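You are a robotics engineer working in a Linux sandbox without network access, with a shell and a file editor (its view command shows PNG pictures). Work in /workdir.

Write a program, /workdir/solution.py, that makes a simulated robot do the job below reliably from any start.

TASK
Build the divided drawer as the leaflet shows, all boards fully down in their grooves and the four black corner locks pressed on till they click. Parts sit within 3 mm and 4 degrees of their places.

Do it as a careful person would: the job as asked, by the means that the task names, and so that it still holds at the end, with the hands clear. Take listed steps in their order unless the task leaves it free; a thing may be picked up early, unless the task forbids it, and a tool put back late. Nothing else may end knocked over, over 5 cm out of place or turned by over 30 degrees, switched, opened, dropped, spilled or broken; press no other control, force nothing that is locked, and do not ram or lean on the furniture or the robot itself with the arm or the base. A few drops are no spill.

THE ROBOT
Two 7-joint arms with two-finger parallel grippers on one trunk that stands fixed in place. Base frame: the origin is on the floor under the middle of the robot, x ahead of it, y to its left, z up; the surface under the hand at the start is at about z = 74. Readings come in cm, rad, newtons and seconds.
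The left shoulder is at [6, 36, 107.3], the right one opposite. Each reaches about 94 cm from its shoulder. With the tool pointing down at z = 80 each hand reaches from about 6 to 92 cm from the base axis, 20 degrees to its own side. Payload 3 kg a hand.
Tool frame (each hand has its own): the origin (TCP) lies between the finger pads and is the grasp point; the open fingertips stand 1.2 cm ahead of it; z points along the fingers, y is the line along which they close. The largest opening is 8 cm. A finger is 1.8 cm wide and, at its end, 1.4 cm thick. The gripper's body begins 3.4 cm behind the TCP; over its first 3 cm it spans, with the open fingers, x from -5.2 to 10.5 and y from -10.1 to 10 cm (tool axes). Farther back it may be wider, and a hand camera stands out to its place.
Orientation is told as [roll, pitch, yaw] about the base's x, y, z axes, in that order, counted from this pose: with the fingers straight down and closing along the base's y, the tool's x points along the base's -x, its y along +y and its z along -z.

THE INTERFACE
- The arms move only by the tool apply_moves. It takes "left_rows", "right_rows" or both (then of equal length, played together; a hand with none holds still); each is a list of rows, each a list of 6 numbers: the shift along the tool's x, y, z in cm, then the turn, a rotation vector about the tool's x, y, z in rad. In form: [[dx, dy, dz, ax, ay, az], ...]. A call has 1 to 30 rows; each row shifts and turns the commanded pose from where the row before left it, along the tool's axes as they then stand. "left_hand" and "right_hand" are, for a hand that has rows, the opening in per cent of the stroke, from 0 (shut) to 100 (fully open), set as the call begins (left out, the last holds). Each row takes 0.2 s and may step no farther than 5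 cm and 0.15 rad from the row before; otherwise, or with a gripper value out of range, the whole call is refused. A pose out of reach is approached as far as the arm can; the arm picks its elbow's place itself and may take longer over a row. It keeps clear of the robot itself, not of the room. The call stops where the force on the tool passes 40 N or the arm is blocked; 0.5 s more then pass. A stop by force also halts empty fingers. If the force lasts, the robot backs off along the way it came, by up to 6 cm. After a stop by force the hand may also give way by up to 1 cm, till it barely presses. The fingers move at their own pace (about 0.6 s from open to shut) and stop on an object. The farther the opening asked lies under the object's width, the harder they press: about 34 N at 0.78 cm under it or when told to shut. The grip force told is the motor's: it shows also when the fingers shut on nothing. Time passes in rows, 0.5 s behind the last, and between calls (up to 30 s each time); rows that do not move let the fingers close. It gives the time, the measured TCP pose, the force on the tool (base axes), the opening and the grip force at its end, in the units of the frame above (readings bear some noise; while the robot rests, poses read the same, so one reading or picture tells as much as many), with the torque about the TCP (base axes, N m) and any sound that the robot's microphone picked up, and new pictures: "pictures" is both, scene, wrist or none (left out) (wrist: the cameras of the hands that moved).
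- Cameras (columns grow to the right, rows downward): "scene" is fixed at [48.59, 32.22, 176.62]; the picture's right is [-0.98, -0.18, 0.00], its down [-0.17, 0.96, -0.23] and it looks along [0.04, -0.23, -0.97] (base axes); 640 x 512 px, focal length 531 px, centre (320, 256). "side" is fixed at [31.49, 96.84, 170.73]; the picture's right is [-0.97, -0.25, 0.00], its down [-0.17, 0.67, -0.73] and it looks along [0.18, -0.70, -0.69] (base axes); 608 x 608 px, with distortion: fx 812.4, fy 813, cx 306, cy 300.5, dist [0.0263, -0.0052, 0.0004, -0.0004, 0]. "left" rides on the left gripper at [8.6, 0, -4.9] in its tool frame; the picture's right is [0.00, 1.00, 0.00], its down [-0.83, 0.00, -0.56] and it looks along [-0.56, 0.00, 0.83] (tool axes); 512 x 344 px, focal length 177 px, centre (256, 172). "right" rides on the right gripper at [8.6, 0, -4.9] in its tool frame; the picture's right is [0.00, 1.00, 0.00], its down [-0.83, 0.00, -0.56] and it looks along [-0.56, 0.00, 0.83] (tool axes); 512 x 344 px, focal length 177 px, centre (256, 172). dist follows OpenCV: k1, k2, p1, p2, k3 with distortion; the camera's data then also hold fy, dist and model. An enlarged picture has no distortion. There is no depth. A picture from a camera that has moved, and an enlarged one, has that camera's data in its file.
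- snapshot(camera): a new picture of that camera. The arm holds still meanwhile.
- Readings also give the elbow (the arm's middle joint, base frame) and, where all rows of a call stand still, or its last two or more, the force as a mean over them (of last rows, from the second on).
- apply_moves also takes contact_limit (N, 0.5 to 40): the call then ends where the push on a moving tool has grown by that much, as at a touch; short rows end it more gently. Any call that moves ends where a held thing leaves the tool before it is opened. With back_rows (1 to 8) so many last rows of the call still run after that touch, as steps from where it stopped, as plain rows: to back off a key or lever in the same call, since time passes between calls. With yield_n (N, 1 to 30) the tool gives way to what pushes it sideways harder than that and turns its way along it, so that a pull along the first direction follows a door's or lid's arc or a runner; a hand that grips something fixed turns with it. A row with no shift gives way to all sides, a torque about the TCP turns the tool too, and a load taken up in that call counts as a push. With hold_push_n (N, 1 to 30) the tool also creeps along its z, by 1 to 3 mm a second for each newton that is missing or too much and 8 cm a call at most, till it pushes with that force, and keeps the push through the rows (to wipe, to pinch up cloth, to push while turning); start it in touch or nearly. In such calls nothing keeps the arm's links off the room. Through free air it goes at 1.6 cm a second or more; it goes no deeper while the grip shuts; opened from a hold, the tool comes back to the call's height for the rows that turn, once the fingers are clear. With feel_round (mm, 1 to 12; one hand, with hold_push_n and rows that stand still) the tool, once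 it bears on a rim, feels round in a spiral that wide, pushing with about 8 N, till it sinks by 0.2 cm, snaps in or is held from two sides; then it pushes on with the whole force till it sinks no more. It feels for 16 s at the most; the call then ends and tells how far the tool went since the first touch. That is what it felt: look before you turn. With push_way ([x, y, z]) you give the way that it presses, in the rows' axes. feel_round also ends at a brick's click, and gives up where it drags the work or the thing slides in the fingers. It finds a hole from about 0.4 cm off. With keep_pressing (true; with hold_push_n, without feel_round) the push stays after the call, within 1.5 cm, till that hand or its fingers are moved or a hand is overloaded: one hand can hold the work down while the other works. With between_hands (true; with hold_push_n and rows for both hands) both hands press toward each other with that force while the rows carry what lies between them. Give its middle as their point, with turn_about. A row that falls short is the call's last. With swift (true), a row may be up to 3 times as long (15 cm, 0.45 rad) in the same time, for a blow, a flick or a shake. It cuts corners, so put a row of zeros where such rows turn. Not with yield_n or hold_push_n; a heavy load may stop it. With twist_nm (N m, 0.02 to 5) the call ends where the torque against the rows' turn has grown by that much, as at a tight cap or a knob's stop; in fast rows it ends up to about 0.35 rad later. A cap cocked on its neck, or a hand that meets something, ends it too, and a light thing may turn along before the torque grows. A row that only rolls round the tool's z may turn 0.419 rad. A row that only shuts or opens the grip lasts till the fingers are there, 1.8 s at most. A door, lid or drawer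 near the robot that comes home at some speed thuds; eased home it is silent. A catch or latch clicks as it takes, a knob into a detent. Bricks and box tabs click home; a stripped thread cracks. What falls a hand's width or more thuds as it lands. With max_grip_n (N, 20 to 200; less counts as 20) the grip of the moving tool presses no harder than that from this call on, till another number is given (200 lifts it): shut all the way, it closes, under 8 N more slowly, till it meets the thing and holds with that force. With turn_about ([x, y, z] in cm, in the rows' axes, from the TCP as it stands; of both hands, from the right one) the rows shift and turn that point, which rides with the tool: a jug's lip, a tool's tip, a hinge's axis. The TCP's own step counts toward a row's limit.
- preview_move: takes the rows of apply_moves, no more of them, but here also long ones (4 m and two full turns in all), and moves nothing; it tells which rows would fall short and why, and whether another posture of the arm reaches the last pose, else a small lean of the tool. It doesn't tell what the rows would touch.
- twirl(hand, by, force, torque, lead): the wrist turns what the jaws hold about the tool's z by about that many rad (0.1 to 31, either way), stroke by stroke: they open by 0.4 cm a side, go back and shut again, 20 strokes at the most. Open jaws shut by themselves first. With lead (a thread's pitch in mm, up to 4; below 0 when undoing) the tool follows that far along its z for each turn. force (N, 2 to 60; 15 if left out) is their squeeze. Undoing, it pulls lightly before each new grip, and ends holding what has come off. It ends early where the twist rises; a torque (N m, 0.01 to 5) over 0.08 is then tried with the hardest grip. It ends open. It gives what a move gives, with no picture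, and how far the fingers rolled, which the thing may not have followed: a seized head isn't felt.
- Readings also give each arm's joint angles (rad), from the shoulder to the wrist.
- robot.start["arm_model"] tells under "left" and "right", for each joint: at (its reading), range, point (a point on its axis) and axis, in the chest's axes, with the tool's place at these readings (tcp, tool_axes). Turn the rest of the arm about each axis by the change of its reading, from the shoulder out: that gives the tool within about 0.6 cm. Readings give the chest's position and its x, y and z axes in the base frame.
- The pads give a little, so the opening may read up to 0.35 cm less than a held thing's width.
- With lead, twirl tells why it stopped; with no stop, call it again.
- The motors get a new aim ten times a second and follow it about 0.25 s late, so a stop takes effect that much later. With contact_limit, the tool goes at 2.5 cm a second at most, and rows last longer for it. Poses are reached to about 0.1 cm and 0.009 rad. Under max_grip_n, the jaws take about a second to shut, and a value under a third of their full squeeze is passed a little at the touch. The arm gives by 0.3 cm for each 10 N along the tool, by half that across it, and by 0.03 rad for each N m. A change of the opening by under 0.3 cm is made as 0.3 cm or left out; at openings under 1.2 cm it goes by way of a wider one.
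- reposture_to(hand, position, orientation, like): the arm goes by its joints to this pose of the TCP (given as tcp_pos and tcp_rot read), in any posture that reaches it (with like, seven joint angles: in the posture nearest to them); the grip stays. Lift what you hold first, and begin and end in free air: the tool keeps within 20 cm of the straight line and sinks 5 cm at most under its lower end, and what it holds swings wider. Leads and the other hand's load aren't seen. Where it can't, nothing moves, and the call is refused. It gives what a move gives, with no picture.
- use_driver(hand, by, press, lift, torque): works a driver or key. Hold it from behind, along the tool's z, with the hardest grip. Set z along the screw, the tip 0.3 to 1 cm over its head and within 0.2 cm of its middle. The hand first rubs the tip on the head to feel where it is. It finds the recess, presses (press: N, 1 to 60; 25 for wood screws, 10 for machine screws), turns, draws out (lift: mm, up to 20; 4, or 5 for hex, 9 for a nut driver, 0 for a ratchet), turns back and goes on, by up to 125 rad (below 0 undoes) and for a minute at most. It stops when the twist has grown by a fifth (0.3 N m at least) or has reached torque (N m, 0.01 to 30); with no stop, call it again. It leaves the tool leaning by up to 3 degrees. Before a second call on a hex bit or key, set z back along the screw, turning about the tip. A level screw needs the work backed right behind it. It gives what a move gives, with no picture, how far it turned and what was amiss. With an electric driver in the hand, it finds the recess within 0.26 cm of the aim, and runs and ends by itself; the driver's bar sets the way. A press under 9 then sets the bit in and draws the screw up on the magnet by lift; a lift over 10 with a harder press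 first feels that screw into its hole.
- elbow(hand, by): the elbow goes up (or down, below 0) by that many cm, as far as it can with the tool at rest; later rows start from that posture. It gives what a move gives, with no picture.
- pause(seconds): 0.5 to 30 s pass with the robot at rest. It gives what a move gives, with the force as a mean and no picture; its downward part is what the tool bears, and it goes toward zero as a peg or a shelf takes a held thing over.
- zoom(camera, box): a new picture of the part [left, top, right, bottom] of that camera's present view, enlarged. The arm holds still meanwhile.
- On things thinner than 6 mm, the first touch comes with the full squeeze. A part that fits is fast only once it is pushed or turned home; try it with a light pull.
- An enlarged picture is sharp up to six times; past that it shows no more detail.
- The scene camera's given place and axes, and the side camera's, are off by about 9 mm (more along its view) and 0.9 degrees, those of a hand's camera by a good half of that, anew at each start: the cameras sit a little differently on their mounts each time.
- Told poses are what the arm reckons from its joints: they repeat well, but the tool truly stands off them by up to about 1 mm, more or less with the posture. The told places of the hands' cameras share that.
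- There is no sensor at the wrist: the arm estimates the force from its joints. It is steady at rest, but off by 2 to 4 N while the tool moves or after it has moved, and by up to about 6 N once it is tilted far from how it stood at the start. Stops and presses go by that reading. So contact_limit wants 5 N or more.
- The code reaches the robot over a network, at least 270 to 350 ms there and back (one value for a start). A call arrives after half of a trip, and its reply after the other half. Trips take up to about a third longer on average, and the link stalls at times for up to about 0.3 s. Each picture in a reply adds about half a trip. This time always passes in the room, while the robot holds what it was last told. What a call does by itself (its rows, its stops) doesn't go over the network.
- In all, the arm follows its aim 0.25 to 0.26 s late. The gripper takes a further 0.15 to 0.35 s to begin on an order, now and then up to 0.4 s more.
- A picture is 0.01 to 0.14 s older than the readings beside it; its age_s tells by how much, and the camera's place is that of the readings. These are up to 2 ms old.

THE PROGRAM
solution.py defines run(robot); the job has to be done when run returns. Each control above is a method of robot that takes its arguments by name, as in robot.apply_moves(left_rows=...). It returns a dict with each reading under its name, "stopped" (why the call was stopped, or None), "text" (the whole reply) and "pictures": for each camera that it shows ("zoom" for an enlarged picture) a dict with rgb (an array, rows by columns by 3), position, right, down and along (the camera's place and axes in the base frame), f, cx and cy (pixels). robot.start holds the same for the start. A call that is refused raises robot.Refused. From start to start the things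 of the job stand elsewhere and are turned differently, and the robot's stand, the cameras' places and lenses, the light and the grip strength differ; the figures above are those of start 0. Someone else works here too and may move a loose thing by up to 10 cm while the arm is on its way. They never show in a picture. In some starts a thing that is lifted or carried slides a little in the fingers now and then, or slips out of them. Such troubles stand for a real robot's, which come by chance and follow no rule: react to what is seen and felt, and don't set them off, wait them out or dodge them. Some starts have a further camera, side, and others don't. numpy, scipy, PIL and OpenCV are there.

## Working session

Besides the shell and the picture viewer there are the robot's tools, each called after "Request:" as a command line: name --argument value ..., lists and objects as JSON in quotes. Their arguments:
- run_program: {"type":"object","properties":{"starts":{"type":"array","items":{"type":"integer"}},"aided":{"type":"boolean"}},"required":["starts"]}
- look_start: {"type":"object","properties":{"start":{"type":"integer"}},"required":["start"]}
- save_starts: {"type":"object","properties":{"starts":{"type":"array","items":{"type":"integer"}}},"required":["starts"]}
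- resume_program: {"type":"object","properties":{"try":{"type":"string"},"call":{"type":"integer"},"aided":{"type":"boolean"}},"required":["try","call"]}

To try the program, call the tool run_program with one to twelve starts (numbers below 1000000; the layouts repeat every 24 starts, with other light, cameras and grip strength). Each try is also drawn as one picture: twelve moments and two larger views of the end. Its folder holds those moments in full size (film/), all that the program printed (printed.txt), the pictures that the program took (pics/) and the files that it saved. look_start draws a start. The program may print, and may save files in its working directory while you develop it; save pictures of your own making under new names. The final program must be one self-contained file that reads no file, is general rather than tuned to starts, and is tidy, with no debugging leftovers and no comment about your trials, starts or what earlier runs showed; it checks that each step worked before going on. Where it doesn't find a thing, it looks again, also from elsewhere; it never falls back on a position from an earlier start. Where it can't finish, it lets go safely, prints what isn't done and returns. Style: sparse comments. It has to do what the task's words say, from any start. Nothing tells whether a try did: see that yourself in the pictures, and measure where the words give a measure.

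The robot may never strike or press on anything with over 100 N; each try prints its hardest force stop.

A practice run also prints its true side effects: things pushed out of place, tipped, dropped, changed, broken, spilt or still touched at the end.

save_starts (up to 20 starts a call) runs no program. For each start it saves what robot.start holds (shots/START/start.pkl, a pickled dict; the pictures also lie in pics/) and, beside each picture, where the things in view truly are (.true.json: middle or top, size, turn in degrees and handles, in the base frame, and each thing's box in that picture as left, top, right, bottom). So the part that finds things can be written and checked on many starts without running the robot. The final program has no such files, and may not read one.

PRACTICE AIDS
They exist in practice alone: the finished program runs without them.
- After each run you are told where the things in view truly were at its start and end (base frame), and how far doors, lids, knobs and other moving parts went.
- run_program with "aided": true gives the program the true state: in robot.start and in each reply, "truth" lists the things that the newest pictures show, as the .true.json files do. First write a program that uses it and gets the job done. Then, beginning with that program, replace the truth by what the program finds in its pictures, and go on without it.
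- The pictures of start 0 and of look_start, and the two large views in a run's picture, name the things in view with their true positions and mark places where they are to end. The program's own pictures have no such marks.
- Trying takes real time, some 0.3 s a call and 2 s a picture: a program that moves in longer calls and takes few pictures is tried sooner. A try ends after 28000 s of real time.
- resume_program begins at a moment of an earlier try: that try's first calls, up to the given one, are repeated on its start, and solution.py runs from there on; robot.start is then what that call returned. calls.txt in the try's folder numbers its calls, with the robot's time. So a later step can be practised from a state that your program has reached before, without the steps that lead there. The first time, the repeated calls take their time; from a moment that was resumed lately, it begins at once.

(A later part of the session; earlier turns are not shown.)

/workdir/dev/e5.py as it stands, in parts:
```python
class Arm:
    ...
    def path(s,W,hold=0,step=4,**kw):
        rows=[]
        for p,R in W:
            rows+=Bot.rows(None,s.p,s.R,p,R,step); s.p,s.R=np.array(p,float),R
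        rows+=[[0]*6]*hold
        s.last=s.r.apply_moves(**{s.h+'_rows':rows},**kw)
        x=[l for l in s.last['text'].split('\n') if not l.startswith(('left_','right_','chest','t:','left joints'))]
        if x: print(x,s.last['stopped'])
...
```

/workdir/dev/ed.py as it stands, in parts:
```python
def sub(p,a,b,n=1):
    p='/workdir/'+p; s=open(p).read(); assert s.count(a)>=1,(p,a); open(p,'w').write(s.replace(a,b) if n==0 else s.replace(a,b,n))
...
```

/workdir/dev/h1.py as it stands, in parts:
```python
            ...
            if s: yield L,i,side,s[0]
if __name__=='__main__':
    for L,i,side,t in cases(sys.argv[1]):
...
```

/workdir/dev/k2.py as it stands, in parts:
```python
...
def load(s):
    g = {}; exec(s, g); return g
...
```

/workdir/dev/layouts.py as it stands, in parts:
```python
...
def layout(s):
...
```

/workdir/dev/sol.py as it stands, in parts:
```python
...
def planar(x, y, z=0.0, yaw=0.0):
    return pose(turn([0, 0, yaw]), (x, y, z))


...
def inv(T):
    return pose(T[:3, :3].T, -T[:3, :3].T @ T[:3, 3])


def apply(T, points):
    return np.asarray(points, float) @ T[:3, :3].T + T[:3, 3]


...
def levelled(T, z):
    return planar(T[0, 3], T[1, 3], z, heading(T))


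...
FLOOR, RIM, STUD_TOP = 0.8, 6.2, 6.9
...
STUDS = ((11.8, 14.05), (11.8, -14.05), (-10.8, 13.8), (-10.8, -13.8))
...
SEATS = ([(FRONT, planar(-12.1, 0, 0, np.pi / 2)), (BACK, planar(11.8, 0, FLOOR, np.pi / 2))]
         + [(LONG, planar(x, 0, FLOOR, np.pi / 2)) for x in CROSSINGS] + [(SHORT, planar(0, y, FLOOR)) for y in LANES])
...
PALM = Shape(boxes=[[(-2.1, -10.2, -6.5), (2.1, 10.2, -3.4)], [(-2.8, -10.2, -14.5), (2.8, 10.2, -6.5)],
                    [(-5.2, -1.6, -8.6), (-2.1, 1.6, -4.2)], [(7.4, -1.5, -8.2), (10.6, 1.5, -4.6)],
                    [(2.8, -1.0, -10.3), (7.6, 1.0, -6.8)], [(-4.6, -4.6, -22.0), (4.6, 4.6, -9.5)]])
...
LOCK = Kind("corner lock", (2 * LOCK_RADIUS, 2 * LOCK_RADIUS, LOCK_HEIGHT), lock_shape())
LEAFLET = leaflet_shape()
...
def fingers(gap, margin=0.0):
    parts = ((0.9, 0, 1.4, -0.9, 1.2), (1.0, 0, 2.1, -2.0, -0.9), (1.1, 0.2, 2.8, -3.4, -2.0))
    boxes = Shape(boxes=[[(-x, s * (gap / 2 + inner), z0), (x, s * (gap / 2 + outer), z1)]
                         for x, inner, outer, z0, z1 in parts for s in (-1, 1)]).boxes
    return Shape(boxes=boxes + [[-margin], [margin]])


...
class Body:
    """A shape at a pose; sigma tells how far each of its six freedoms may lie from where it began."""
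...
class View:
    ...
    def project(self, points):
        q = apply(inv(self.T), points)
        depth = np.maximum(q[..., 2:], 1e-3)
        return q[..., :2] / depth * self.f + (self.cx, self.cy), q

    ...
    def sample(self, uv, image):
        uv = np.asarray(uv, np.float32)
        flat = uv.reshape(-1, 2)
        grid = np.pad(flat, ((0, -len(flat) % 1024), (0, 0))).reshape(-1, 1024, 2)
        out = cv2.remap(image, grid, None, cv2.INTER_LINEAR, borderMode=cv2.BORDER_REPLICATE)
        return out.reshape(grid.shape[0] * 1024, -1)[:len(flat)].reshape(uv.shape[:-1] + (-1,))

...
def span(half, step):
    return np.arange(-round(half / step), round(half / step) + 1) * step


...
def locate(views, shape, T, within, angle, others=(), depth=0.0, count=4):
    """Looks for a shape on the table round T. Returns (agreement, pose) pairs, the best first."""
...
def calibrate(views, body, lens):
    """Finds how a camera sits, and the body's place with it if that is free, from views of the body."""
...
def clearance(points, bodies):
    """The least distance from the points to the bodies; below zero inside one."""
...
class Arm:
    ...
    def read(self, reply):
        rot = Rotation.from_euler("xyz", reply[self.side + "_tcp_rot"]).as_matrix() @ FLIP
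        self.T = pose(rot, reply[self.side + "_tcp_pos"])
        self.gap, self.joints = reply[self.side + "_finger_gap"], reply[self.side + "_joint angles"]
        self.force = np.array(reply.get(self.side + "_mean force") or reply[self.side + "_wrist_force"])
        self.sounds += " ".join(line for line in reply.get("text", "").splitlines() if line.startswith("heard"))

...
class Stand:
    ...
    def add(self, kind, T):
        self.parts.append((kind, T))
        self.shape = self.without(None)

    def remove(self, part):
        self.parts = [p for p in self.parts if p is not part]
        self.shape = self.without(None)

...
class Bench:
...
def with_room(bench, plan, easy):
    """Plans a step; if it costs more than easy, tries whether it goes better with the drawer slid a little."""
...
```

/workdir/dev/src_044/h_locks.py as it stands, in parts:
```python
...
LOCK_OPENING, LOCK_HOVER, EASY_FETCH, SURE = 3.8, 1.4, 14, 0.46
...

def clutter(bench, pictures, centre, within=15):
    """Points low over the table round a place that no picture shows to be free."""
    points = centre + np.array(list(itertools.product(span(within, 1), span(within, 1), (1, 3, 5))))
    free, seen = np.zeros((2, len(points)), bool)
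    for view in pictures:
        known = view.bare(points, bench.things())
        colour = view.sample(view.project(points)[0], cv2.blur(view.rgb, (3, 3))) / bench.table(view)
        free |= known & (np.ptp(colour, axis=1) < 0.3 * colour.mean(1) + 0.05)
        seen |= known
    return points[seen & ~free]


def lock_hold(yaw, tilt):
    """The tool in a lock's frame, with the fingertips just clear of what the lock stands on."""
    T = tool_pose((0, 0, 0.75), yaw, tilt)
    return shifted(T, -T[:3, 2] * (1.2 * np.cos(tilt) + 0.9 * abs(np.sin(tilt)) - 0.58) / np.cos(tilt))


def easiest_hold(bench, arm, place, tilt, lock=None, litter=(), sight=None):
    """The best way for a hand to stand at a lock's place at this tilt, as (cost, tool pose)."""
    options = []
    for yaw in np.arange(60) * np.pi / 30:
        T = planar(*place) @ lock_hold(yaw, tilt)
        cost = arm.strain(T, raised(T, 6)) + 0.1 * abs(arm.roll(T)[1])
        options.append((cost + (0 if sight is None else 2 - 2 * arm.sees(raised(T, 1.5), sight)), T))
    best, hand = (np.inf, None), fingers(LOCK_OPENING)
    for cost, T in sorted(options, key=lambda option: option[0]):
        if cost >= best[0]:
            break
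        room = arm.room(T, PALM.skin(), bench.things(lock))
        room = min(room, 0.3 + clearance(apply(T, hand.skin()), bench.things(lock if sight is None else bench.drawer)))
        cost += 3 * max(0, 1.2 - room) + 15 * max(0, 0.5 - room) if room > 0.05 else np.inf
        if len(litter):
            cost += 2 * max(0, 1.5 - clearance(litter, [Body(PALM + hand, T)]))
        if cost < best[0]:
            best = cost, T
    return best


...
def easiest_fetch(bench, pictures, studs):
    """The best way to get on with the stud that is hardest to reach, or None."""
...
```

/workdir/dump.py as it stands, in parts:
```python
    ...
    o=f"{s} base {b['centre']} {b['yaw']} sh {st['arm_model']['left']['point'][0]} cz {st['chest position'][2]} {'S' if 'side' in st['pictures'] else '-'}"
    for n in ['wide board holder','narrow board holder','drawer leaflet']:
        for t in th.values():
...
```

View /workdir/pics/a.png

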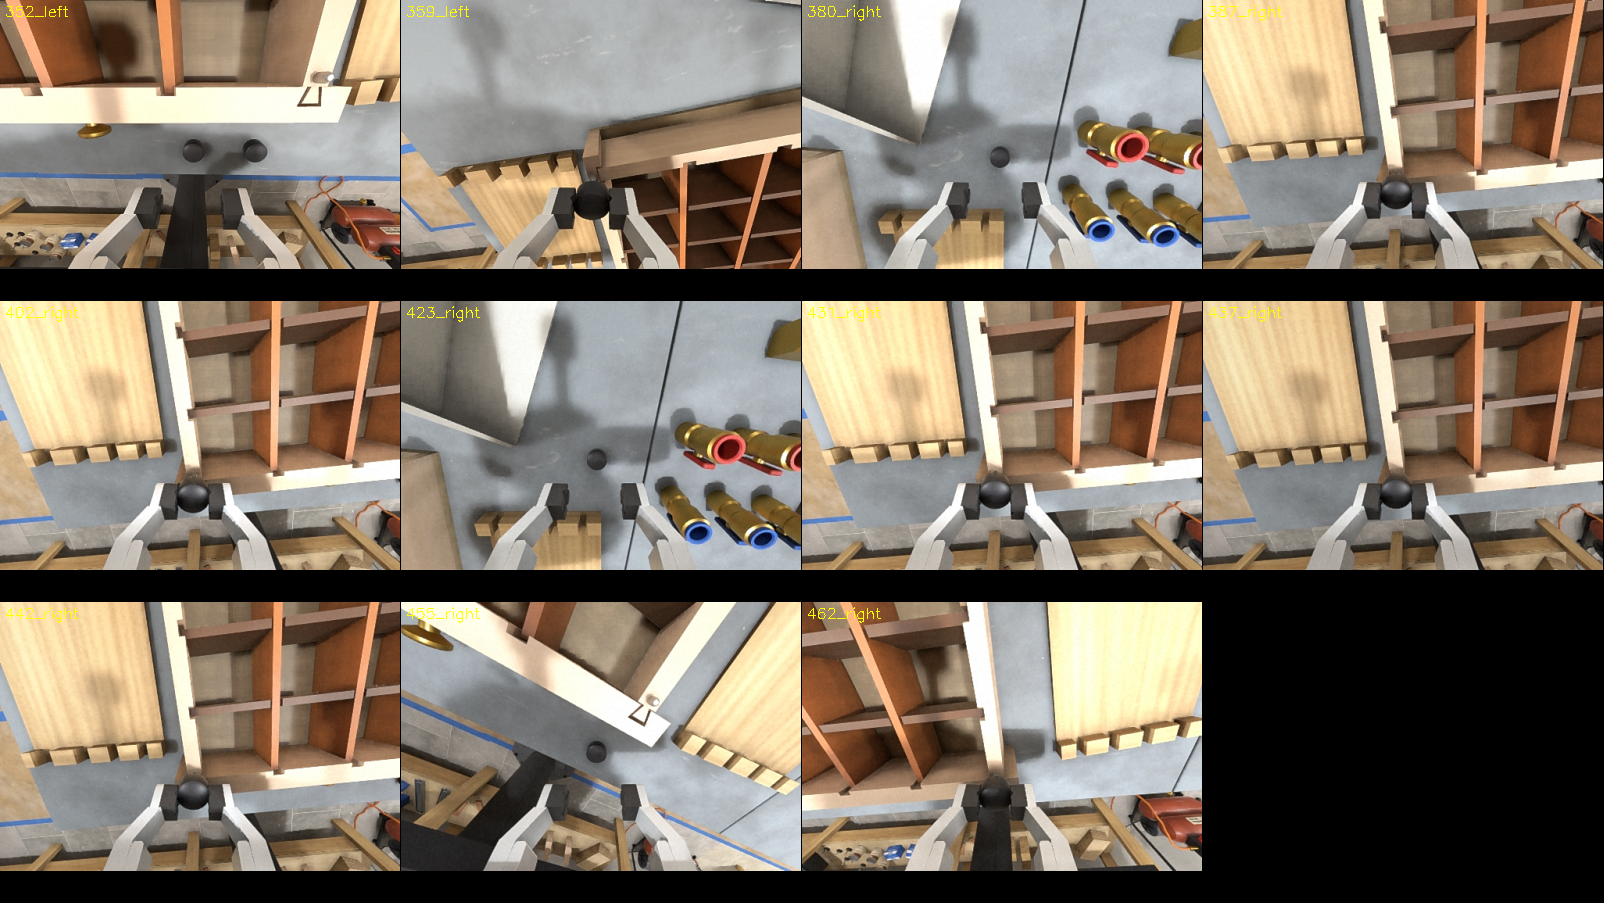

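```bash
cd /workdir; cat dev/plan.py | head -50; sed -n 213,400p src/g_fallen.py; sed -n 30,96p src/a_geom.py
```

```text
MAIN=False; exec(open("/workdir/dev/t11.py").read())
MAIN="plan.py" in sys.argv[0]
LF=pickle.load(open('dev/lf.pkl','rb'))
def world(s):
    r=O(); r.start=pickle.load(open(f'shots/{s}/start.pkl','rb')); b=Bench(r); b.drawer.T=true_world(s)[0]; holders(b,s); D=b.drawer.T; b.drawer.home=D.copy()
    for h,y in zip(b.holders,(25,-25)):
        if h.T is None: h.T=D@planar(0,y)
    b.leaflets=[Body(LEAFLET,levelled(LF[s][1][0],74) if LF[s][1] else D@planar(32,0))]
    T=layout(s)[2]
    b.true_locks=[Body(LOCK.shape,planar(*t['centre'][:2],74)) for t in T if t['name']=='corner lock']
    b.valves=np.array([apply(D,(x+dx,y+dy,z)) for x in (10.5,18) for y in (-42,-48) for dx in (-1.3,0,1.3) for dy in (-1.7,0,1.7) for z in (1,3,5)])
    for a in b.arms: a.lens.quality=.7; a.parked=True
    return b
def clutter(bench,pictures,centre): return bench.valves
def free_spots(bench, pictures):
    spots=[]
    for x, y in itertools.product(span(20, 2), span(22, 2)):
        patch = apply(bench.drawer.T, [(x + dx, y + dy, 0.05) for dx in span(2.5, 1.25) for dy in span(2.5, 1.25)])
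        if clearance(patch + UP * 0.3, bench.things()) > 0.3: spots.append(np.r_[patch[:, :2].mean(0), TABLE])
    return spots
def use(b,arm):
    for a in b.arms: a.parked=a is not arm
out=[]
def slide_drawer(b,pull):
    out.append(f'SLIDE{pull}'); b.drawer.T=b.drawer.home@planar(-pull,0)
if MAIN:
  for s in eval(sys.argv[1]):
    b=world(s); out=[]; t0=time.time()
    for kind,seat in SEATS:
        sources = [(holder, board) for holder in b.holders for board in holder.parts if board[0] is kind]
        seats = [seat, seat @ planar(0, 0, 0, np.pi)][:1 + kind.reversible]
        c = with_room(b, lambda: easiest_carry(b, sources, [b.drawer.T @ T for T in seats]), 6)
        if c:
            use(b,c.arm); hold=c.hold; holder,board=c.stand,c.board
            off=-hold[0,3]*np.sign(-hold[0,0]); 
            out.append(f"{c.arm.side[0]}{off:.1f}/{np.arcsin(abs(hold[2,0]))*np.sign(hold[2,0]):.2f}({min(c.arm.slack(c.pick),c.arm.slack(c.put)):.0f})")
        else:
            out.append('FAIL-'+kind.name); holder,board=sources[0]
        holder.remove(board); b.drawer.add(kind,seat)
    print(s,' '.join(out)); b.drawer.T=b.drawer.home.copy()
    b.locks=list(b.true_locks); studs=list(STUDS); out=[]
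    for _ in range(8):
        if not studs: break
        f=with_room(b,lambda: easiest_fetch(b,[],studs),EASY_FETCH)
        if f is None: out.append('FAIL %s %s'%([apply(inv(b.drawer.T),l.T[:3,3])[:2].round().tolist() for l in b.locks],studs)); break
        arm,lock,grasp,stud,put=f.arm,f.lock,f.grasp,f.stud,f.put
        use(b,arm); b.locks.remove(lock)
        out.append(f"{arm.side[0]}{apply(inv(b.drawer.T),lock.T[:3,3])[:2].round().astype(int).tolist()}>{'relay' if stud is None else STUDS.index(stud)} t{np.arcsin(grasp[2,0]):.2f}({arm.slack(grasp):.1f},{arm.slack(put):.1f}) c{f.cost:.0f}")
        if stud is None: b.locks.append(Body(LOCK.shape,levelled(put@inv(grasp)@lock.T,74)))
        else: studs.remove(stud); b.drawer.add(LOCK,planar(*stud,RIM))
# ---------------------------------------------------------------- taking up a board that fell

Hold = namedtuple("Hold", "cost side T")


def any_holds(kind):
    """Holds that don't lead straight to the seat, from any of a board's four sides."""
    offsets = np.arange(0, kind.length / 2 - 0.8, 1.5)
    for side, end, offset, tilt in itertools.product(range(4), (0, np.pi), offsets, (0, -0.25, 0.25, 0.5)):
        surface = (kind.height + (kind.thickness if side % 2 else kind.height)) / 2
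        for rank, reach in enumerate((1.6, 1.0, 0.48) if side % 2 else (2.7, 1.8, 1.1)):
            cost = (9 + 6 * (side == 2) + 0.25 * abs(offset - 6) + 0.4 * kind.thickness * max(0, offset - 6)
                    + 2 * abs(tilt) + rank * (0.3 + kind.thickness))
            hold = board_hold(end, offset, surface + 1.2 - reach, tilt)
            yield Hold(cost, side, rolled(side * np.pi / 2, kind.height / 2) @ hold)


def seating_holds(bench, arm, kind, seats):
    """The holds with which this arm can seat a board."""
    holds = [Hold(cost + min(seating(bench, arm, kind, bench.drawer.T @ seat @ T) for seat in seats), 0, T)
             for cost, T in board_holds(kind)]
    return [hold for hold in holds if np.isfinite(hold.cost)]


class Rescue:
    """A way to take up a fallen board. With some lean, the tool comes down more upright than the board."""

    def __init__(self, arm, board, cost, side, hold, lean):
        kind = board.kind
        self.arm, self.board, self.opening = arm, board, None
        self.width = kind.height if side % 2 else kind.thickness
        deeper = side % 2 * abs(np.sin(lean)) * kind.height / 2
        self.enter = pose(turn([lean, 0, 0]) @ hold[:3, :3], hold[:3, 3]) @ planar(0, 0, deeper)
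        self.leave = self.enter if side % 2 else rolled(lean, kind.height * side / 2) @ hold
        self.hold = self.enter if side % 2 else hold
        self.way_out = UP if side % 2 else (board.T @ self.leave @ inv(hold))[:3, 2] * (1 - side)
        T = board.T @ self.enter
        self.cost = np.inf
        if T[2, 2] < -0.6:
            self.cost = (cost + (3 + 5 * (side % 2)) * abs(lean) + 5 * (1 + T[2, 2]) + 0.5 * arm.parked
                         + 3 * bool(board.holder) + arm.strain(T, T @ planar(0, 0, -6), raised(T, 8)))

    def weigh_room(self, bench):
        rest, T = bench.things(self.board), self.board.T @ self.enter
        near = rest + [self.board, Body(TRUNK, np.eye(4))]
        beside, self.opening = max((round(min(0.3, clearance(apply(T, fingers(opening).skin()), near)), 2), opening)
                                   for opening in (self.width + 0.8, self.width + 1.3, self.width + 1.8))
        if beside > 0.03:
            beside = min(beside, clearance(apply(T @ planar(0, 0, -1.5), fingers(self.opening).skin()), near))
        above = 0 if beside <= 0.03 else min(self.arm.room(P, PALM.skin(), rest)
                                             for P in (T, self.board.T @ self.leave))
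        self.cost += 10 * max(0, 0.3 - beside) + 8 * max(0, 0.6 - above) if above > 0.15 else np.inf


def easiest_rescue(bench, boards, holds, limit=np.inf):
    plans = (Rescue(arm, board, cost, side, hold, lean) for arm in bench.arms for cost, side, hold in holds[arm]
             for board in boards if cost < limit and board.T[2] @ hold[:, 2] < -0.3
             for lean in (0, -0.3, 0.3, -0.55, 0.55))
    return cheapest(bench, plans, limit)


class Drag:
    """A way to shift a board with the shut fingertips, which press on its face or push at its end."""

    def __init__(self, cost, arm, board, spots, yaw, tilt, presses):
        self.arm, self.board, self.presses = arm, board, presses
        self.way = [tool_pose(spot, yaw, tilt) @ planar(0.9 * np.sign(tilt), 0, -1.2) for spot in spots]
        self.cost = cost + 2 * abs(tilt) + 0.5 * arm.parked + arm.strain(*self.way, raised(self.way[0], 8))

    def weigh_room(self, bench):
        rest, way = bench.things(self.board), self.arm.steps(self.way, 2.0)
        beside = clearance(np.concatenate([apply(T, fingers(0).skin()) for T in way]), rest)
        above = 0 if beside < 0.1 else min(self.arm.room(T, PALM.skin(), rest) for T in way[::2] + way[-1:])
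        self.cost += 2 * max(0, 0.6 - beside) + 4 * max(0, 0.6 - above) if above > 0.1 else np.inf


def drags(bench, board):
    """Poses to which a board can be shifted, each with the ways to do it."""
    kind, (along, normal, upward) = board.kind, board.T[:3, :3].T
    across, flat = unit(np.cross(UP, along)), abs(normal[2]) > 0.94
    middle, skin = apply(board.T, (0, 0, kind.height / 2)), apply(raised(board.T, 0.15), kind.whole.skin())
    hands = list(itertools.product(bench.arms, heading(board.T) + np.arange(4) * np.pi / 2, (0, 0.2, -0.2, 0.4, -0.4)))
    shifts = [(0, by) for by in (-3.5, 3.5, -6, 6, -9, 9)]
    if flat:
        shifts += [(by, 0) for by in (-1.5, 1.5, -3, 3)] + list(itertools.product((-1.5, 1.5), (-6, 6, -9, 9)))
    for aside, ahead in shifts:
        way = np.array([0 * along, across * aside, across * aside + along * ahead])
        passed = np.concatenate([skin + way[1] + along * ahead * share for share in (0.3, 0.6, 1)])
        if clearance(passed, [t for t in bench.things(board) if t not in bench.holders]) < -0.2:
            continue
        cost = 0.15 * (abs(aside) + abs(ahead)) + 3 * (clearance(passed, bench.holders) < -0.2)
        top = middle + UP * kind.thickness / 2
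        spots = [(cost + 1 + 0.1 * abs(x) + abs(y), top + along * x + across * y + way, True)
                 for x in ((-1, 0, 1) if aside else span(9, 3)) for y in (0, -0.8, 0.8) if flat]
        for y, sunk in itertools.product(span(kind.height / 2 - 0.4, 0.9), (0.8, 0)) if not aside else ():
            end = middle + upward * y - np.sign(ahead) * along * (kind.length / 2 + 1.9)
            end[2] = max(TABLE + 0.15, end[2] - kind.thickness / 2 - sunk)
            push = [end, end + along * (ahead + 0.5 * np.sign(ahead))]
            spots.append((cost + 0.4 * abs(y) + 0.5 * (not sunk), push, False))
        yield shifted(board.T, way[2]), [Drag(extra, arm, board, path, yaw, tilt, presses)
                                         for extra, path, presses in spots for arm, yaw, tilt in hands]


def easiest_drag(bench, boards, holds, limit):
    """The drag, within a limit of cost, after which a board is easiest to take up or else has an end freest."""
    best = None
    for board in boards:
        here = board.T
        for goal, ways in list(drags(bench, board)):
            drag = cheapest(bench, ways, min(limit, 12))
            if drag is None:
                continue
            board.T = goal
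            rescue = easiest_rescue(bench, [board], holds, limit - drag.cost)
            board.T = here
            ends = apply(levelled(goal, TABLE + 5), board_ends(board.kind))
            free = max(clearance([end], bench.things(board)) for end in ends)
            cost = drag.cost + (rescue.cost if rescue else 50 - 2 * free)
            if cost < limit:
                best, limit = drag, cost
    return best


def drag_board(bench, drag):
    arm, board, start = drag.arm, drag.board, drag.way[0]
    bench.ready(arm)
    bench.travel(arm, raised(start, 3), 0)
    arm.align(raised(start, 3), np.eye(4), 0, (0.15, 0.15))
    touches = arm.lower(arm.T[2, 3] - start[2, 3] + 0.5 * drag.presses, 0.4, guard=6)
    if arm.T[2, 3] < start[2, 3] + 0.4:
        if touches:
            arm.lower(0.12 if drag.presses else -0.25, 0.25)
        arm.move(*(shifted(arm.T, (T - start)[:3, 3]) for T in drag.way[1:]), step=0.4, guard=16)
    arm.shunned.append(start)
    bench.fallen.remove(board)
    raise Lost(board.kind, shifted(board.T, (arm.T - start)[:3, 3] * (1, 1, 0)))


def take_fallen(bench, rescue):
    arm, board, kind = rescue.arm, rescue.board, rescue.board.kind
    for hand in sorted(bench.arms, key=lambda a: a is arm):
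        if not hand.lens.quality:
            bench.ready(hand)
    bench.travel(arm, board.T @ rescue.enter @ planar(0, 0, -6), rescue.opening)
    bench.fallen.remove(board)
    seen = Body(kind.whole, board.T, [0.2, 0.1, 0.1, 0.02, 0.005, 0.005])
    if fit([arm.look()], [seen], bench.things()) < 0.35 * arm.lens.quality:
        raise Lost(kind, board.T)
    grasp = seen.T @ rescue.enter
    arm.move(grasp @ planar(0, 0, -2.5), step=1.5)
    arm.align(grasp @ planar(0, 0, -2.5), np.eye(4), 8, (0.15, 0.15))
    if arm.move(grasp @ planar(0, 0, 0.2), step=0.4, guard=7):
        arm.move(arm.T @ planar(0, 0, -0.08))
    if apart(arm.T, grasp, (0, 0, 0)) < 0.6:
        hold = inv(seen.T) @ arm.T
        if rescue.leave is not rescue.enter:
            arm.move(arm.T @ inv(rescue.enter) @ rescue.leave, step=0.5, guard=12)
        arm.move(opening=0)
        if -0.45 < arm.gap - rescue.width < 0.6:
            arm.load = Load(kind, inv(pose(rescue.hold[:3, :3], hold[:3, 3])), arm.T)
            arm.move(shifted(arm.T, 3 * rescue.way_out), step=0.6, guard=25)
            return
        arm.release(rescue.opening)
    arm.shunned.append(grasp)
    arm.move(arm.T @ planar(0, 0, -4), step=1.5)
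    raise Lost(kind, board.T)


class Handover:
    """A board's pose in the air, and the hold by which the other hand takes it there."""

    def __init__(self, cost, giver, taker, T, side, hold):
        self.giver, self.taker, self.T, self.hold = giver, taker, T, hold
        self.give, self.take = T @ inv(giver.load.T), T @ hold
        self.width = giver.load.kind.height if side % 2 else giver.load.kind.thickness
        self.opening, self.cost = min(self.width + 3, Arm.STROKE), np.inf
        spread = giver.sign * (self.give - self.take)[1] @ (0, 0, -Arm.WRIST_BACK, 1)
        if self.take[2, 2] < -0.6 and spread > 8:
            self.cost = cost + taker.strain(self.take, self.take @ planar(0, 0, -8)) + 0.1 * max(0, 30 - spread)

    def weigh_room(self, bench):
        tall = self.giver.bodies(self.give) + bench.leaflets
        room = self.taker.room(self.take, self.taker.skin(self.opening), tall)
        room = min(room, self.giver.room(self.give, self.giver.skin(), bench.leaflets))
        self.cost += 2 * max(0, 3.5 - room) if room > 1.5 else np.inf


def beside_hand(giver, holds):
        T[:3, :3] = rot
    T[:3, 3] = pos
    return T


def turn(vector):
    return cv2.Rodrigues(np.array(vector, float))[0]


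def planar(x, y, z=0.0, yaw=0.0):
    return pose(turn([0, 0, yaw]), (x, y, z))


def rolled(angle, height):
    """A turn about a line along x at this height."""
    return planar(0, 0, height) @ pose(turn([angle, 0, 0])) @ planar(0, 0, -height)


def twist(v):
    return pose(turn(v[3:]), v[:3])


def untwist(T):
    return np.r_[T[:3, 3], Rotation.from_matrix(T[:3, :3]).as_rotvec()]


def inv(T):
    return pose(T[:3, :3].T, -T[:3, :3].T @ T[:3, 3])


def apply(T, points):
    return np.asarray(points, float) @ T[:3, :3].T + T[:3, 3]


def shifted(T, by):
    return pose(T[:3, :3], T[:3, 3] + by)


def raised(T, height):
    return shifted(T, UP * height)


def apart(a, b, points):
    return np.linalg.norm(apply(a, points) - apply(b, points), axis=-1).max()


def unit(vectors):
    return vectors / (np.linalg.norm(vectors, axis=-1, keepdims=True) + 1e-9)


def heading(T):
    return np.arctan2(T[1, 0], T[0, 0])


def levelled(T, z):
    return planar(T[0, 3], T[1, 3], z, heading(T))


def wrap(angle):
    return (angle + np.pi) % (2 * np.pi) - np.pi


def tool_pose(pos, yaw=0.0, tilt=0.0):
    """Fingers down, turned by yaw; a positive tilt raises the camera."""
    return pose(turn([0, 0, yaw]) @ turn([0, tilt, 0]) @ FLIP, pos)
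```

```bash
cd /workdir; python3 - <<'EOF'
exec(open('dev/ed.py').read())
p = 'src/h_locks.py'
sub(p, """def clutter(bench, pictures, centre, within=15):""", """def clutter(bench, pictures, centre, within=18):""")
sub(p, """    return points[seen & ~free]

""", """    return points[seen & ~free]


def slender(litter):
    \"\"\"The clutter's points on narrow things, which topple at a touch.\"\"\"
    layers = litter * (1, 1, 10)
    broad = layers[cKDTree(layers).query_ball_point(layers, 3.5, return_length=True) > 35]
    return litter[cKDTree(broad).query(layers)[0] > 6]

""")
sub(p, "def easiest_hold(bench, arm, place, tilt, lock=None, litter=(), sight=None):", "def easiest_hold(bench, arm, place, tilt, lock=None, litter=np.zeros((0, 3)), sight=None):")
sub(p, "    best, hand = (np.inf, None), fingers(LOCK_OPENING)\n", "    best, hand, shaky = (np.inf, None), fingers(LOCK_OPENING), slender(litter)\n")
sub(p, """        if len(litter):
            cost += 2 * max(0, 1.5 - clearance(litter, [Body(PALM + hand, T)]))
""", """        body = [Body(PALM + hand, T)]
        cost += 2 * max(0, 1.5 - clearance(litter, body)) + 10 * max(0, 0.9 - clearance(shaky, body))
""")
EOF
cat dev/t11.py | head -30; cat > dev/k5.py <<'EOF'
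import glob, json, sys, pickle, numpy as np, cv2
sys.path.insert(0, 'dev'); from layouts import layout
exec(''.join(open(f).read() for f in sorted(glob.glob(sys.argv[1] + '/*.py'))))
np.set_printoptions(precision=1, suppress=True)
LF = pickle.load(open('dev/lf.pkl', 'rb'))
class O: pass
def scene_bench(d):
    s = int(d.split('start')[1]); r = O(); r.start = pickle.load(open(f'shots/{s % 24}/start.pkl', 'rb')); b = Bench(r)
    o, a, T = layout(s); D = planar(*o, 74, a); b.drawer.T = D; b.drawer.home = D.copy(); b.F = D.copy()
    for kind, seat in SEATS: b.drawer.add(kind, seat)
    f = [f for f in sorted(glob.glob(d + '/pics/*_scene.png')) if int(f.split('/')[-1][:3]) > 150][0]
    j = json.load(open(f[:-3] + 'json')); j['rgb'] = cv2.imread(f)[..., ::-1].copy(); v = View(j, b.lens, [], 'scene')
    q = calibrate([v], Body(b.drawer.shape, D), b.lens)
    for h, name, y in zip(b.holders, ('wide board holder', 'narrow board holder'), (25, -25)):
        t = [t for t in T if t['name'] == name]
        h.T = planar(*t[0]['centre'][:2], 74, np.radians(t[0]['yaw'] + 90)) if t else D @ planar(0, y)
        for p in list(h.parts): h.remove(p)
        h.T = locate([v], h.shape, h.T, (5, 5), .2)[0][1]
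    b.leaflets = [Body(LEAFLET, levelled(LF[s % 24][1][0], 74) if LF[s % 24][1] else D @ planar(32, 0))]
    b.true_locks = [Body(LOCK.shape, planar(*t['centre'][:2], 74)) for t in T if t['name'] == 'corner lock']
    for a in b.arms: a.lens.quality = .7; a.parked = True
    return b, v, q
out = []
def slide_drawer(b, pull): out.append(f'SLIDE{pull}'); b.drawer.T = b.drawer.home @ planar(-pull, 0)
if __name__ == '__main__':
  for d in sys.argv[2:]:
    b, v, q = scene_bench(d); out.clear()
    pts = apply(b.F, [(x + dx, y + dy, z) for x in (10.5, 18.5) for y in (-42.1, -48.1) for dx in span(1.8, .6) for dy in span(1.4, .7) for z in np.arange(0, 5.5, .6)])
    b.locks = list(b.true_locks); studs = list(STUDS)
    for _ in range(len(b.locks) + 2):
        if not b.locks: break
        f = with_room(b, lambda: easiest_fetch(b, [v], studs), EASY_FETCH)
        if f is None: out.append('NONE'); break
        for a in b.arms: a.parked = a is not f.arm
        b.locks.remove(f.lock); c = clearance(pts, [Body(PALM + fingers(3.8), f.grasp)])
        out.append(f"{f.arm.side[0]}{apply(inv(b.F), f.lock.T[:3,3])[:2].round().astype(int).tolist()}>{'relay' if f.stud is None else STUDS.index(f.stud)} t{np.arcsin(f.grasp[2,0]):.2f} c{f.cost:.0f}" + (f' V{c:.1f}' if c < 2 else ''))
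        if f.stud is None: b.locks.append(Body(LOCK.shape, levelled(f.put @ inv(f.grasp) @ f.lock.T, 74)))
        else: studs.remove(f.stud); b.drawer.add(LOCK, planar(*f.stud, RIM))
    print(d[-3:], int(d[-3:]) % 24, round(q, 2), ' | '.join(out).replace(', ', ','), flush=True)
EOF
R="runs/035_start202 runs/035_start204 runs/035_start211 runs/038_start214 runs/039_start228 runs/039_start229 runs/044_start300 runs/044_start307 runs/038_start222"
(python3 dev/k5.py dev/src_044 $R > /tmp/k0.txt 2>&1 &) ; python3 dev/k5.py src $R > /tmp/k1.txt 2>&1; sleep 5; cat /tmp/k0.txt; echo; cat /tmp/k1.txt
```

```text
MAIN="t11.py" in __import__("sys").argv[0]
exec(open('/workdir/dev/lg.py').read())
import json,os
class FB(Bench):
    def __init__(s):
        s.drawer=Stand('drawer',BASE); s.holders=[Stand("holder", holder_shape(*h), [(kind, planar(0, y, SHELF)) for kind, y in h[0]]) for h in HOLDERS]
        s.leaflets,s.locks,s.locked=[],[],[]; s.table_colour=None
def holders(b,s):
    O_,a,T=layout(s)
    for t in T:
        if 'holder' in t['name']:
            h=b.holders['narrow' in t['name']]
            key=[u for u in T if u['name']==('long divider' if 'narrow' in t['name'] else 'drawer front') and np.hypot(*(np.array(u['centre'][:2])-t['centre'][:2]))<9]
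            P=planar(*t['centre'][:2],74,np.radians(t['yaw']+90))
            if key and apply(inv(P),key[0]['centre'])[1]<0: P=P@planar(0,0,0,np.pi)
            h.T=P
if MAIN:
  for s in list(range(24))+[32,36,46,60]+list(range(1000,1008)):
    st=pickle.load(open(f'shots/{s}/start.pkl','rb')); b=FB(); b.drawer.T=true_world(s)[0]; holders(b,s)
    lens=Lens(1,.02); v=View(st['pictures']['scene'],lens)
    q=calibrate([v],Body(BASE,b.drawer.T),lens)
    if q<.3: lens.T=np.eye(4)
    t=time.time(); sp=dark_spots(b,v); dt=time.time()-t
    tr=[t['centre'] for t in json.load(open(f'shots/{s}/pics/000_scene.true.json'))['things'] if t['name']=='corner lock']
    rk=[]
    for c in tr:
        d=np.linalg.norm(sp[:,:2]-c[:2],axis=1); rk.append(int(np.flatnonzero(d<(1.5 if q>.3 else 3))[0]) if (d<(1.5 if q>.3 else 3)).any() else None)
    print(s,round(q,2),len(sp),rk,round(dt,1))
202 10 0.76 l[-20,-30]>0 t0.20 c2 | r[16,-34]>1 t0.20 c1 V1.6 | r[10,-18]>3 t0.20 c1 | r[-16,-19]>2 t0.00 c2
204 12 0.77 r[-18,-28]>1 t0.35 c2 | l[-16,-8]>0 t0.20 c6 | r[15,-32]>2 t0.45 c4 V-0.1 | r[-17,-14]>3 t0.20 c5
211 19 0.75 r[15,-30]>0 t0.20 c1 | r[-5,-35]>1 t0.20 c1 | r[20,-36]>3 t0.20 c1 V0.8 | r[-18,-31]>2 t0.45 c1
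214 22 0.79 l[-18,-9]>0 t0.35 c7 | r[-16,-30]>1 t0.20 c2 | r[3,-36]>3 t0.20 c1 | r[20,-33]>2 t0.60 c6 V-0.7
228 12 0.44 r[15,-32]>1 t0.45 c4 V-1.1 | l[-16,-8]>0 t0.20 c6 | l[-17,-14]>2 t0.20 c5 | l[-18,-28]>3 t0.20 c5
229 13 0.77 r[21,-30]>1 t0.20 c1 | l[-18,-30]>0 t0.20 c1 | l[-15,-37]>2 t0.35 c1 | r[14,-34]>3 t0.20 c1
300 12 0.77 r[-18,-28]>1 t0.35 c2 | l[-16,-8]>0 t0.20 c4 | r[15,-32]>2 t0.45 c4 V-0.8 | r[-17,-14]>3 t0.20 c5
307 19 0.73 r[15,-30]>0 t0.20 c1 | r[-5,-35]>1 t0.20 c1 | r[-18,-31]>3 t0.45 c1 | r[20,-36]>2 t0.00 c2 V0.6
222 6 0.78 r[-12,-36]>3 t0.20 c1 | r[-16,-24]>1 t0.20 c0 | r[16,-34]>0 t0.20 c1 V0.8 | SLIDE-4.2 | r[-17,-9]>2 t0.35 c7

202 10 0.76 l[-20,-30]>0 t0.20 c2 | r[16,-34]>1 t0.20 c1 V1.6 | r[10,-18]>3 t0.20 c1 | r[-16,-19]>2 t0.00 c2
204 12 0.77 r[-18,-28]>1 t0.35 c2 | l[-16,-8]>0 t0.20 c6 | l[-17,-14]>2 t0.20 c5 | r[15,-32]>3 t0.45 c7 V-0.1
211 19 0.75 r[15,-30]>0 t0.20 c1 | r[-5,-35]>1 t0.20 c1 | r[20,-36]>3 t0.20 c1 V0.8 | r[-18,-31]>2 t0.45 c1
214 22 0.79 l[-18,-9]>0 t0.35 c7 | r[-16,-30]>1 t0.20 c2 | r[3,-36]>3 t0.20 c1 | r[20,-33]>2 t0.60 c10 V-0.7
228 12 0.44 r[15,-32]>1 t0.45 c4 V-1.1 | l[-18,-28]>0 t-0.20 c6 | l[-17,-14]>2 t0.20 c5 | l[-16,-8]>3 t0.00 c10
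229 13 0.77 r[21,-30]>1 t0.20 c1 | l[-18,-30]>0 t0.20 c1 | l[-15,-37]>2 t0.35 c1 | r[14,-34]>3 t0.20 c1
300 12 0.77 r[-18,-28]>1 t0.35 c2 | l[-16,-8]>0 t0.20 c4 | l[-17,-14]>2 t0.20 c5 | r[15,-32]>3 t0.35 c7 V1.3
307 19 0.73 r[15,-30]>0 t0.20 c1 | r[-5,-35]>1 t0.20 c1 | r[-18,-31]>3 t0.45 c1 | r[20,-36]>2 t0.00 c2 V0.6
222 6 0.78 r[-12,-36]>3 t0.20 c1 | r[-16,-24]>1 t0.20 c0 | r[16,-34]>0 t0.20 c1 V0.8 | SLIDE-3.3 | r[-17,-9]>2 t0.20 c20
```

```bash
cd /workdir; cat > dev/k6.py <<'EOF'
import sys; args = sys.argv[1:]; sys.argv = ['x', 'src']; __name__ = 'lib'
exec(open('dev/k5.py').read())
tiles = []
for d, rel in zip(args[::2], args[1::2]):
    b, v, q = scene_bench(d); c = apply(b.F, (*eval(rel), 0)); L = clutter(b, [v], c); S = slender(L)
    k = 10; ax = span(20, 1 / k); grid = np.stack(np.meshgrid(c[0] + ax, c[1] + ax, [74.0], indexing='ij'), -1)[:, :, 0]
    im = np.ascontiguousarray(v.sample(v.project(grid)[0], v.rgb)[..., ::-1])
    def px(p): return int((p[1] - c[1] + 20) * k), int((p[0] - c[0] + 20) * k)
    for p in L:
        if p[2] > 78: cv2.circle(im, px(p), 2, (0, 255, 255), -1)
    for p in S:
        if p[2] > 78: cv2.circle(im, px(p), 2, (0, 0, 255), -1)
    for x in (10.5, 18.5):
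        for y in (-42.1, -48.1): cv2.polylines(im, [np.int32([px(p) for p in apply(b.F, [(x + i * 1.8, y + j * 1.35, 0) for i, j in ((-1, -1), (-1, 1), (1, 1), (1, -1))])])], True, (0, 255, 0), 1)
    cv2.putText(im, d[-3:], (4, 16), 0, .6, (255, 255, 255), 2); tiles.append(im)
cv2.imwrite('pics/a.png', np.hstack(tiles))
EOF
python3 dev/k6.py runs/039_start228 15,-32 runs/038_start214 20,-33 runs/035_start204 15,-32 runs/038_start222 -17,-9
```

```text
(no output)
```

View /workdir/pics/a.png

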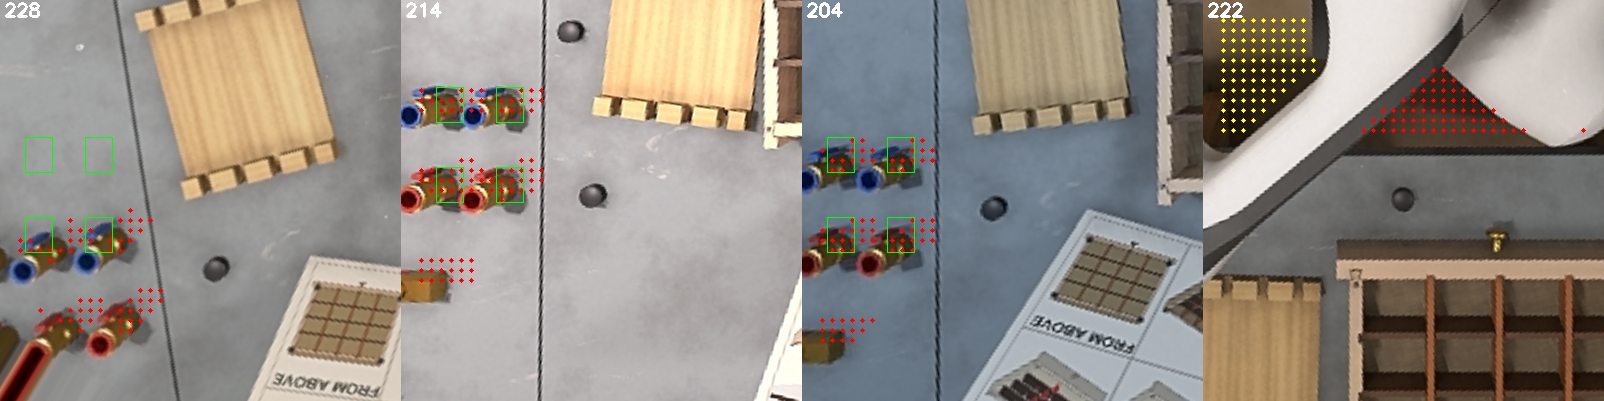

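```bash
cd /workdir && ls dev src && wc -l src/*.py && diff -r src dev/src_044 | head -120
```

```text
dev:
build.sh
cal.pkl
drop.py
e1.py
e2.py
e3.py
e4.py
e5.py
e6.py
ed.py
ends.py
f1.py
f2.py
f3.py
fallback_028.py
final_035.py
final_038.py
final_044.py
g1.py
g2.py
g3.py
g4.py
g5.py
g6.py
g7.py
h1.py
h2.py
h3.py
h4.py
h5.py
h6.py
h7.py
h8.py
hook.py
hook_palm.py
k1.py
k2.py
k3.py
k4.py
k5.py
k6.py
layouts.py
lf.pkl
lg.py
lib0.py
lockfall.py
lockoff.py
lockscores.py
mont.py
plan.out
plan.py
reach.py
secondlook.py
show.py
sink.py
sol.py
src_021
src_029
src_031
src_032
src_034
src_038
src_044
st.sh
sum.sh
sweep.py
t1.py
t10.py
t11.py
t12.py
t13.py
t14.py
t15.py
t16.py
t17.py
t18.py
t19.py
t2.py
t20.py
t21.py
t22.py
t23.py
t24.py
t25.py
t3.py
t4.py
t5.py
t6.py
t7.py
t8.py
t9.py
t_202.py
tr.py
vt.py
wrap.py

src:
a_geom.py
b_shapes.py
c_vision.py
d_arm.py
e_bench.py
f_boards.py
g_fallen.py
h_locks.py
i_run.py
    96 src/a_geom.py
   186 src/b_shapes.py
   357 src/c_vision.py
   186 src/d_arm.py
   302 src/e_bench.py
   321 src/f_boards.py
   538 src/g_fallen.py
   393 src/h_locks.py
    22 src/i_run.py
  2401 total
diff -r src/h_locks.py dev/src_044/h_locks.py
90c90
< def clutter(bench, pictures, centre, within=18):
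---
> def clutter(bench, pictures, centre, within=15):
102,108d101
< def slender(litter):
<     """The clutter's points on narrow things, which topple at a touch."""
<     layers = litter * (1, 1, 10)
<     broad = layers[cKDTree(layers).query_ball_point(layers, 3.5, return_length=True) > 35]
<     return litter[cKDTree(broad).query(layers)[0] > 6]
< 
< 
115c108
< def easiest_hold(bench, arm, place, tilt, lock=None, litter=np.zeros((0, 3)), sight=None):
---
> def easiest_hold(bench, arm, place, tilt, lock=None, litter=(), sight=None):
122c115
<     best, hand, shaky = (np.inf, None), fingers(LOCK_OPENING), slender(litter)
---
>     best, hand = (np.inf, None), fingers(LOCK_OPENING)
129,130c122,123
<         body = [Body(PALM + hand, T)]
<         cost += 2 * max(0, 1.5 - clearance(litter, body)) + 10 * max(0, 0.9 - clearance(shaky, body))
---
>         if len(litter):
>             cost += 2 * max(0, 1.5 - clearance(litter, [Body(PALM + hand, T)]))
```

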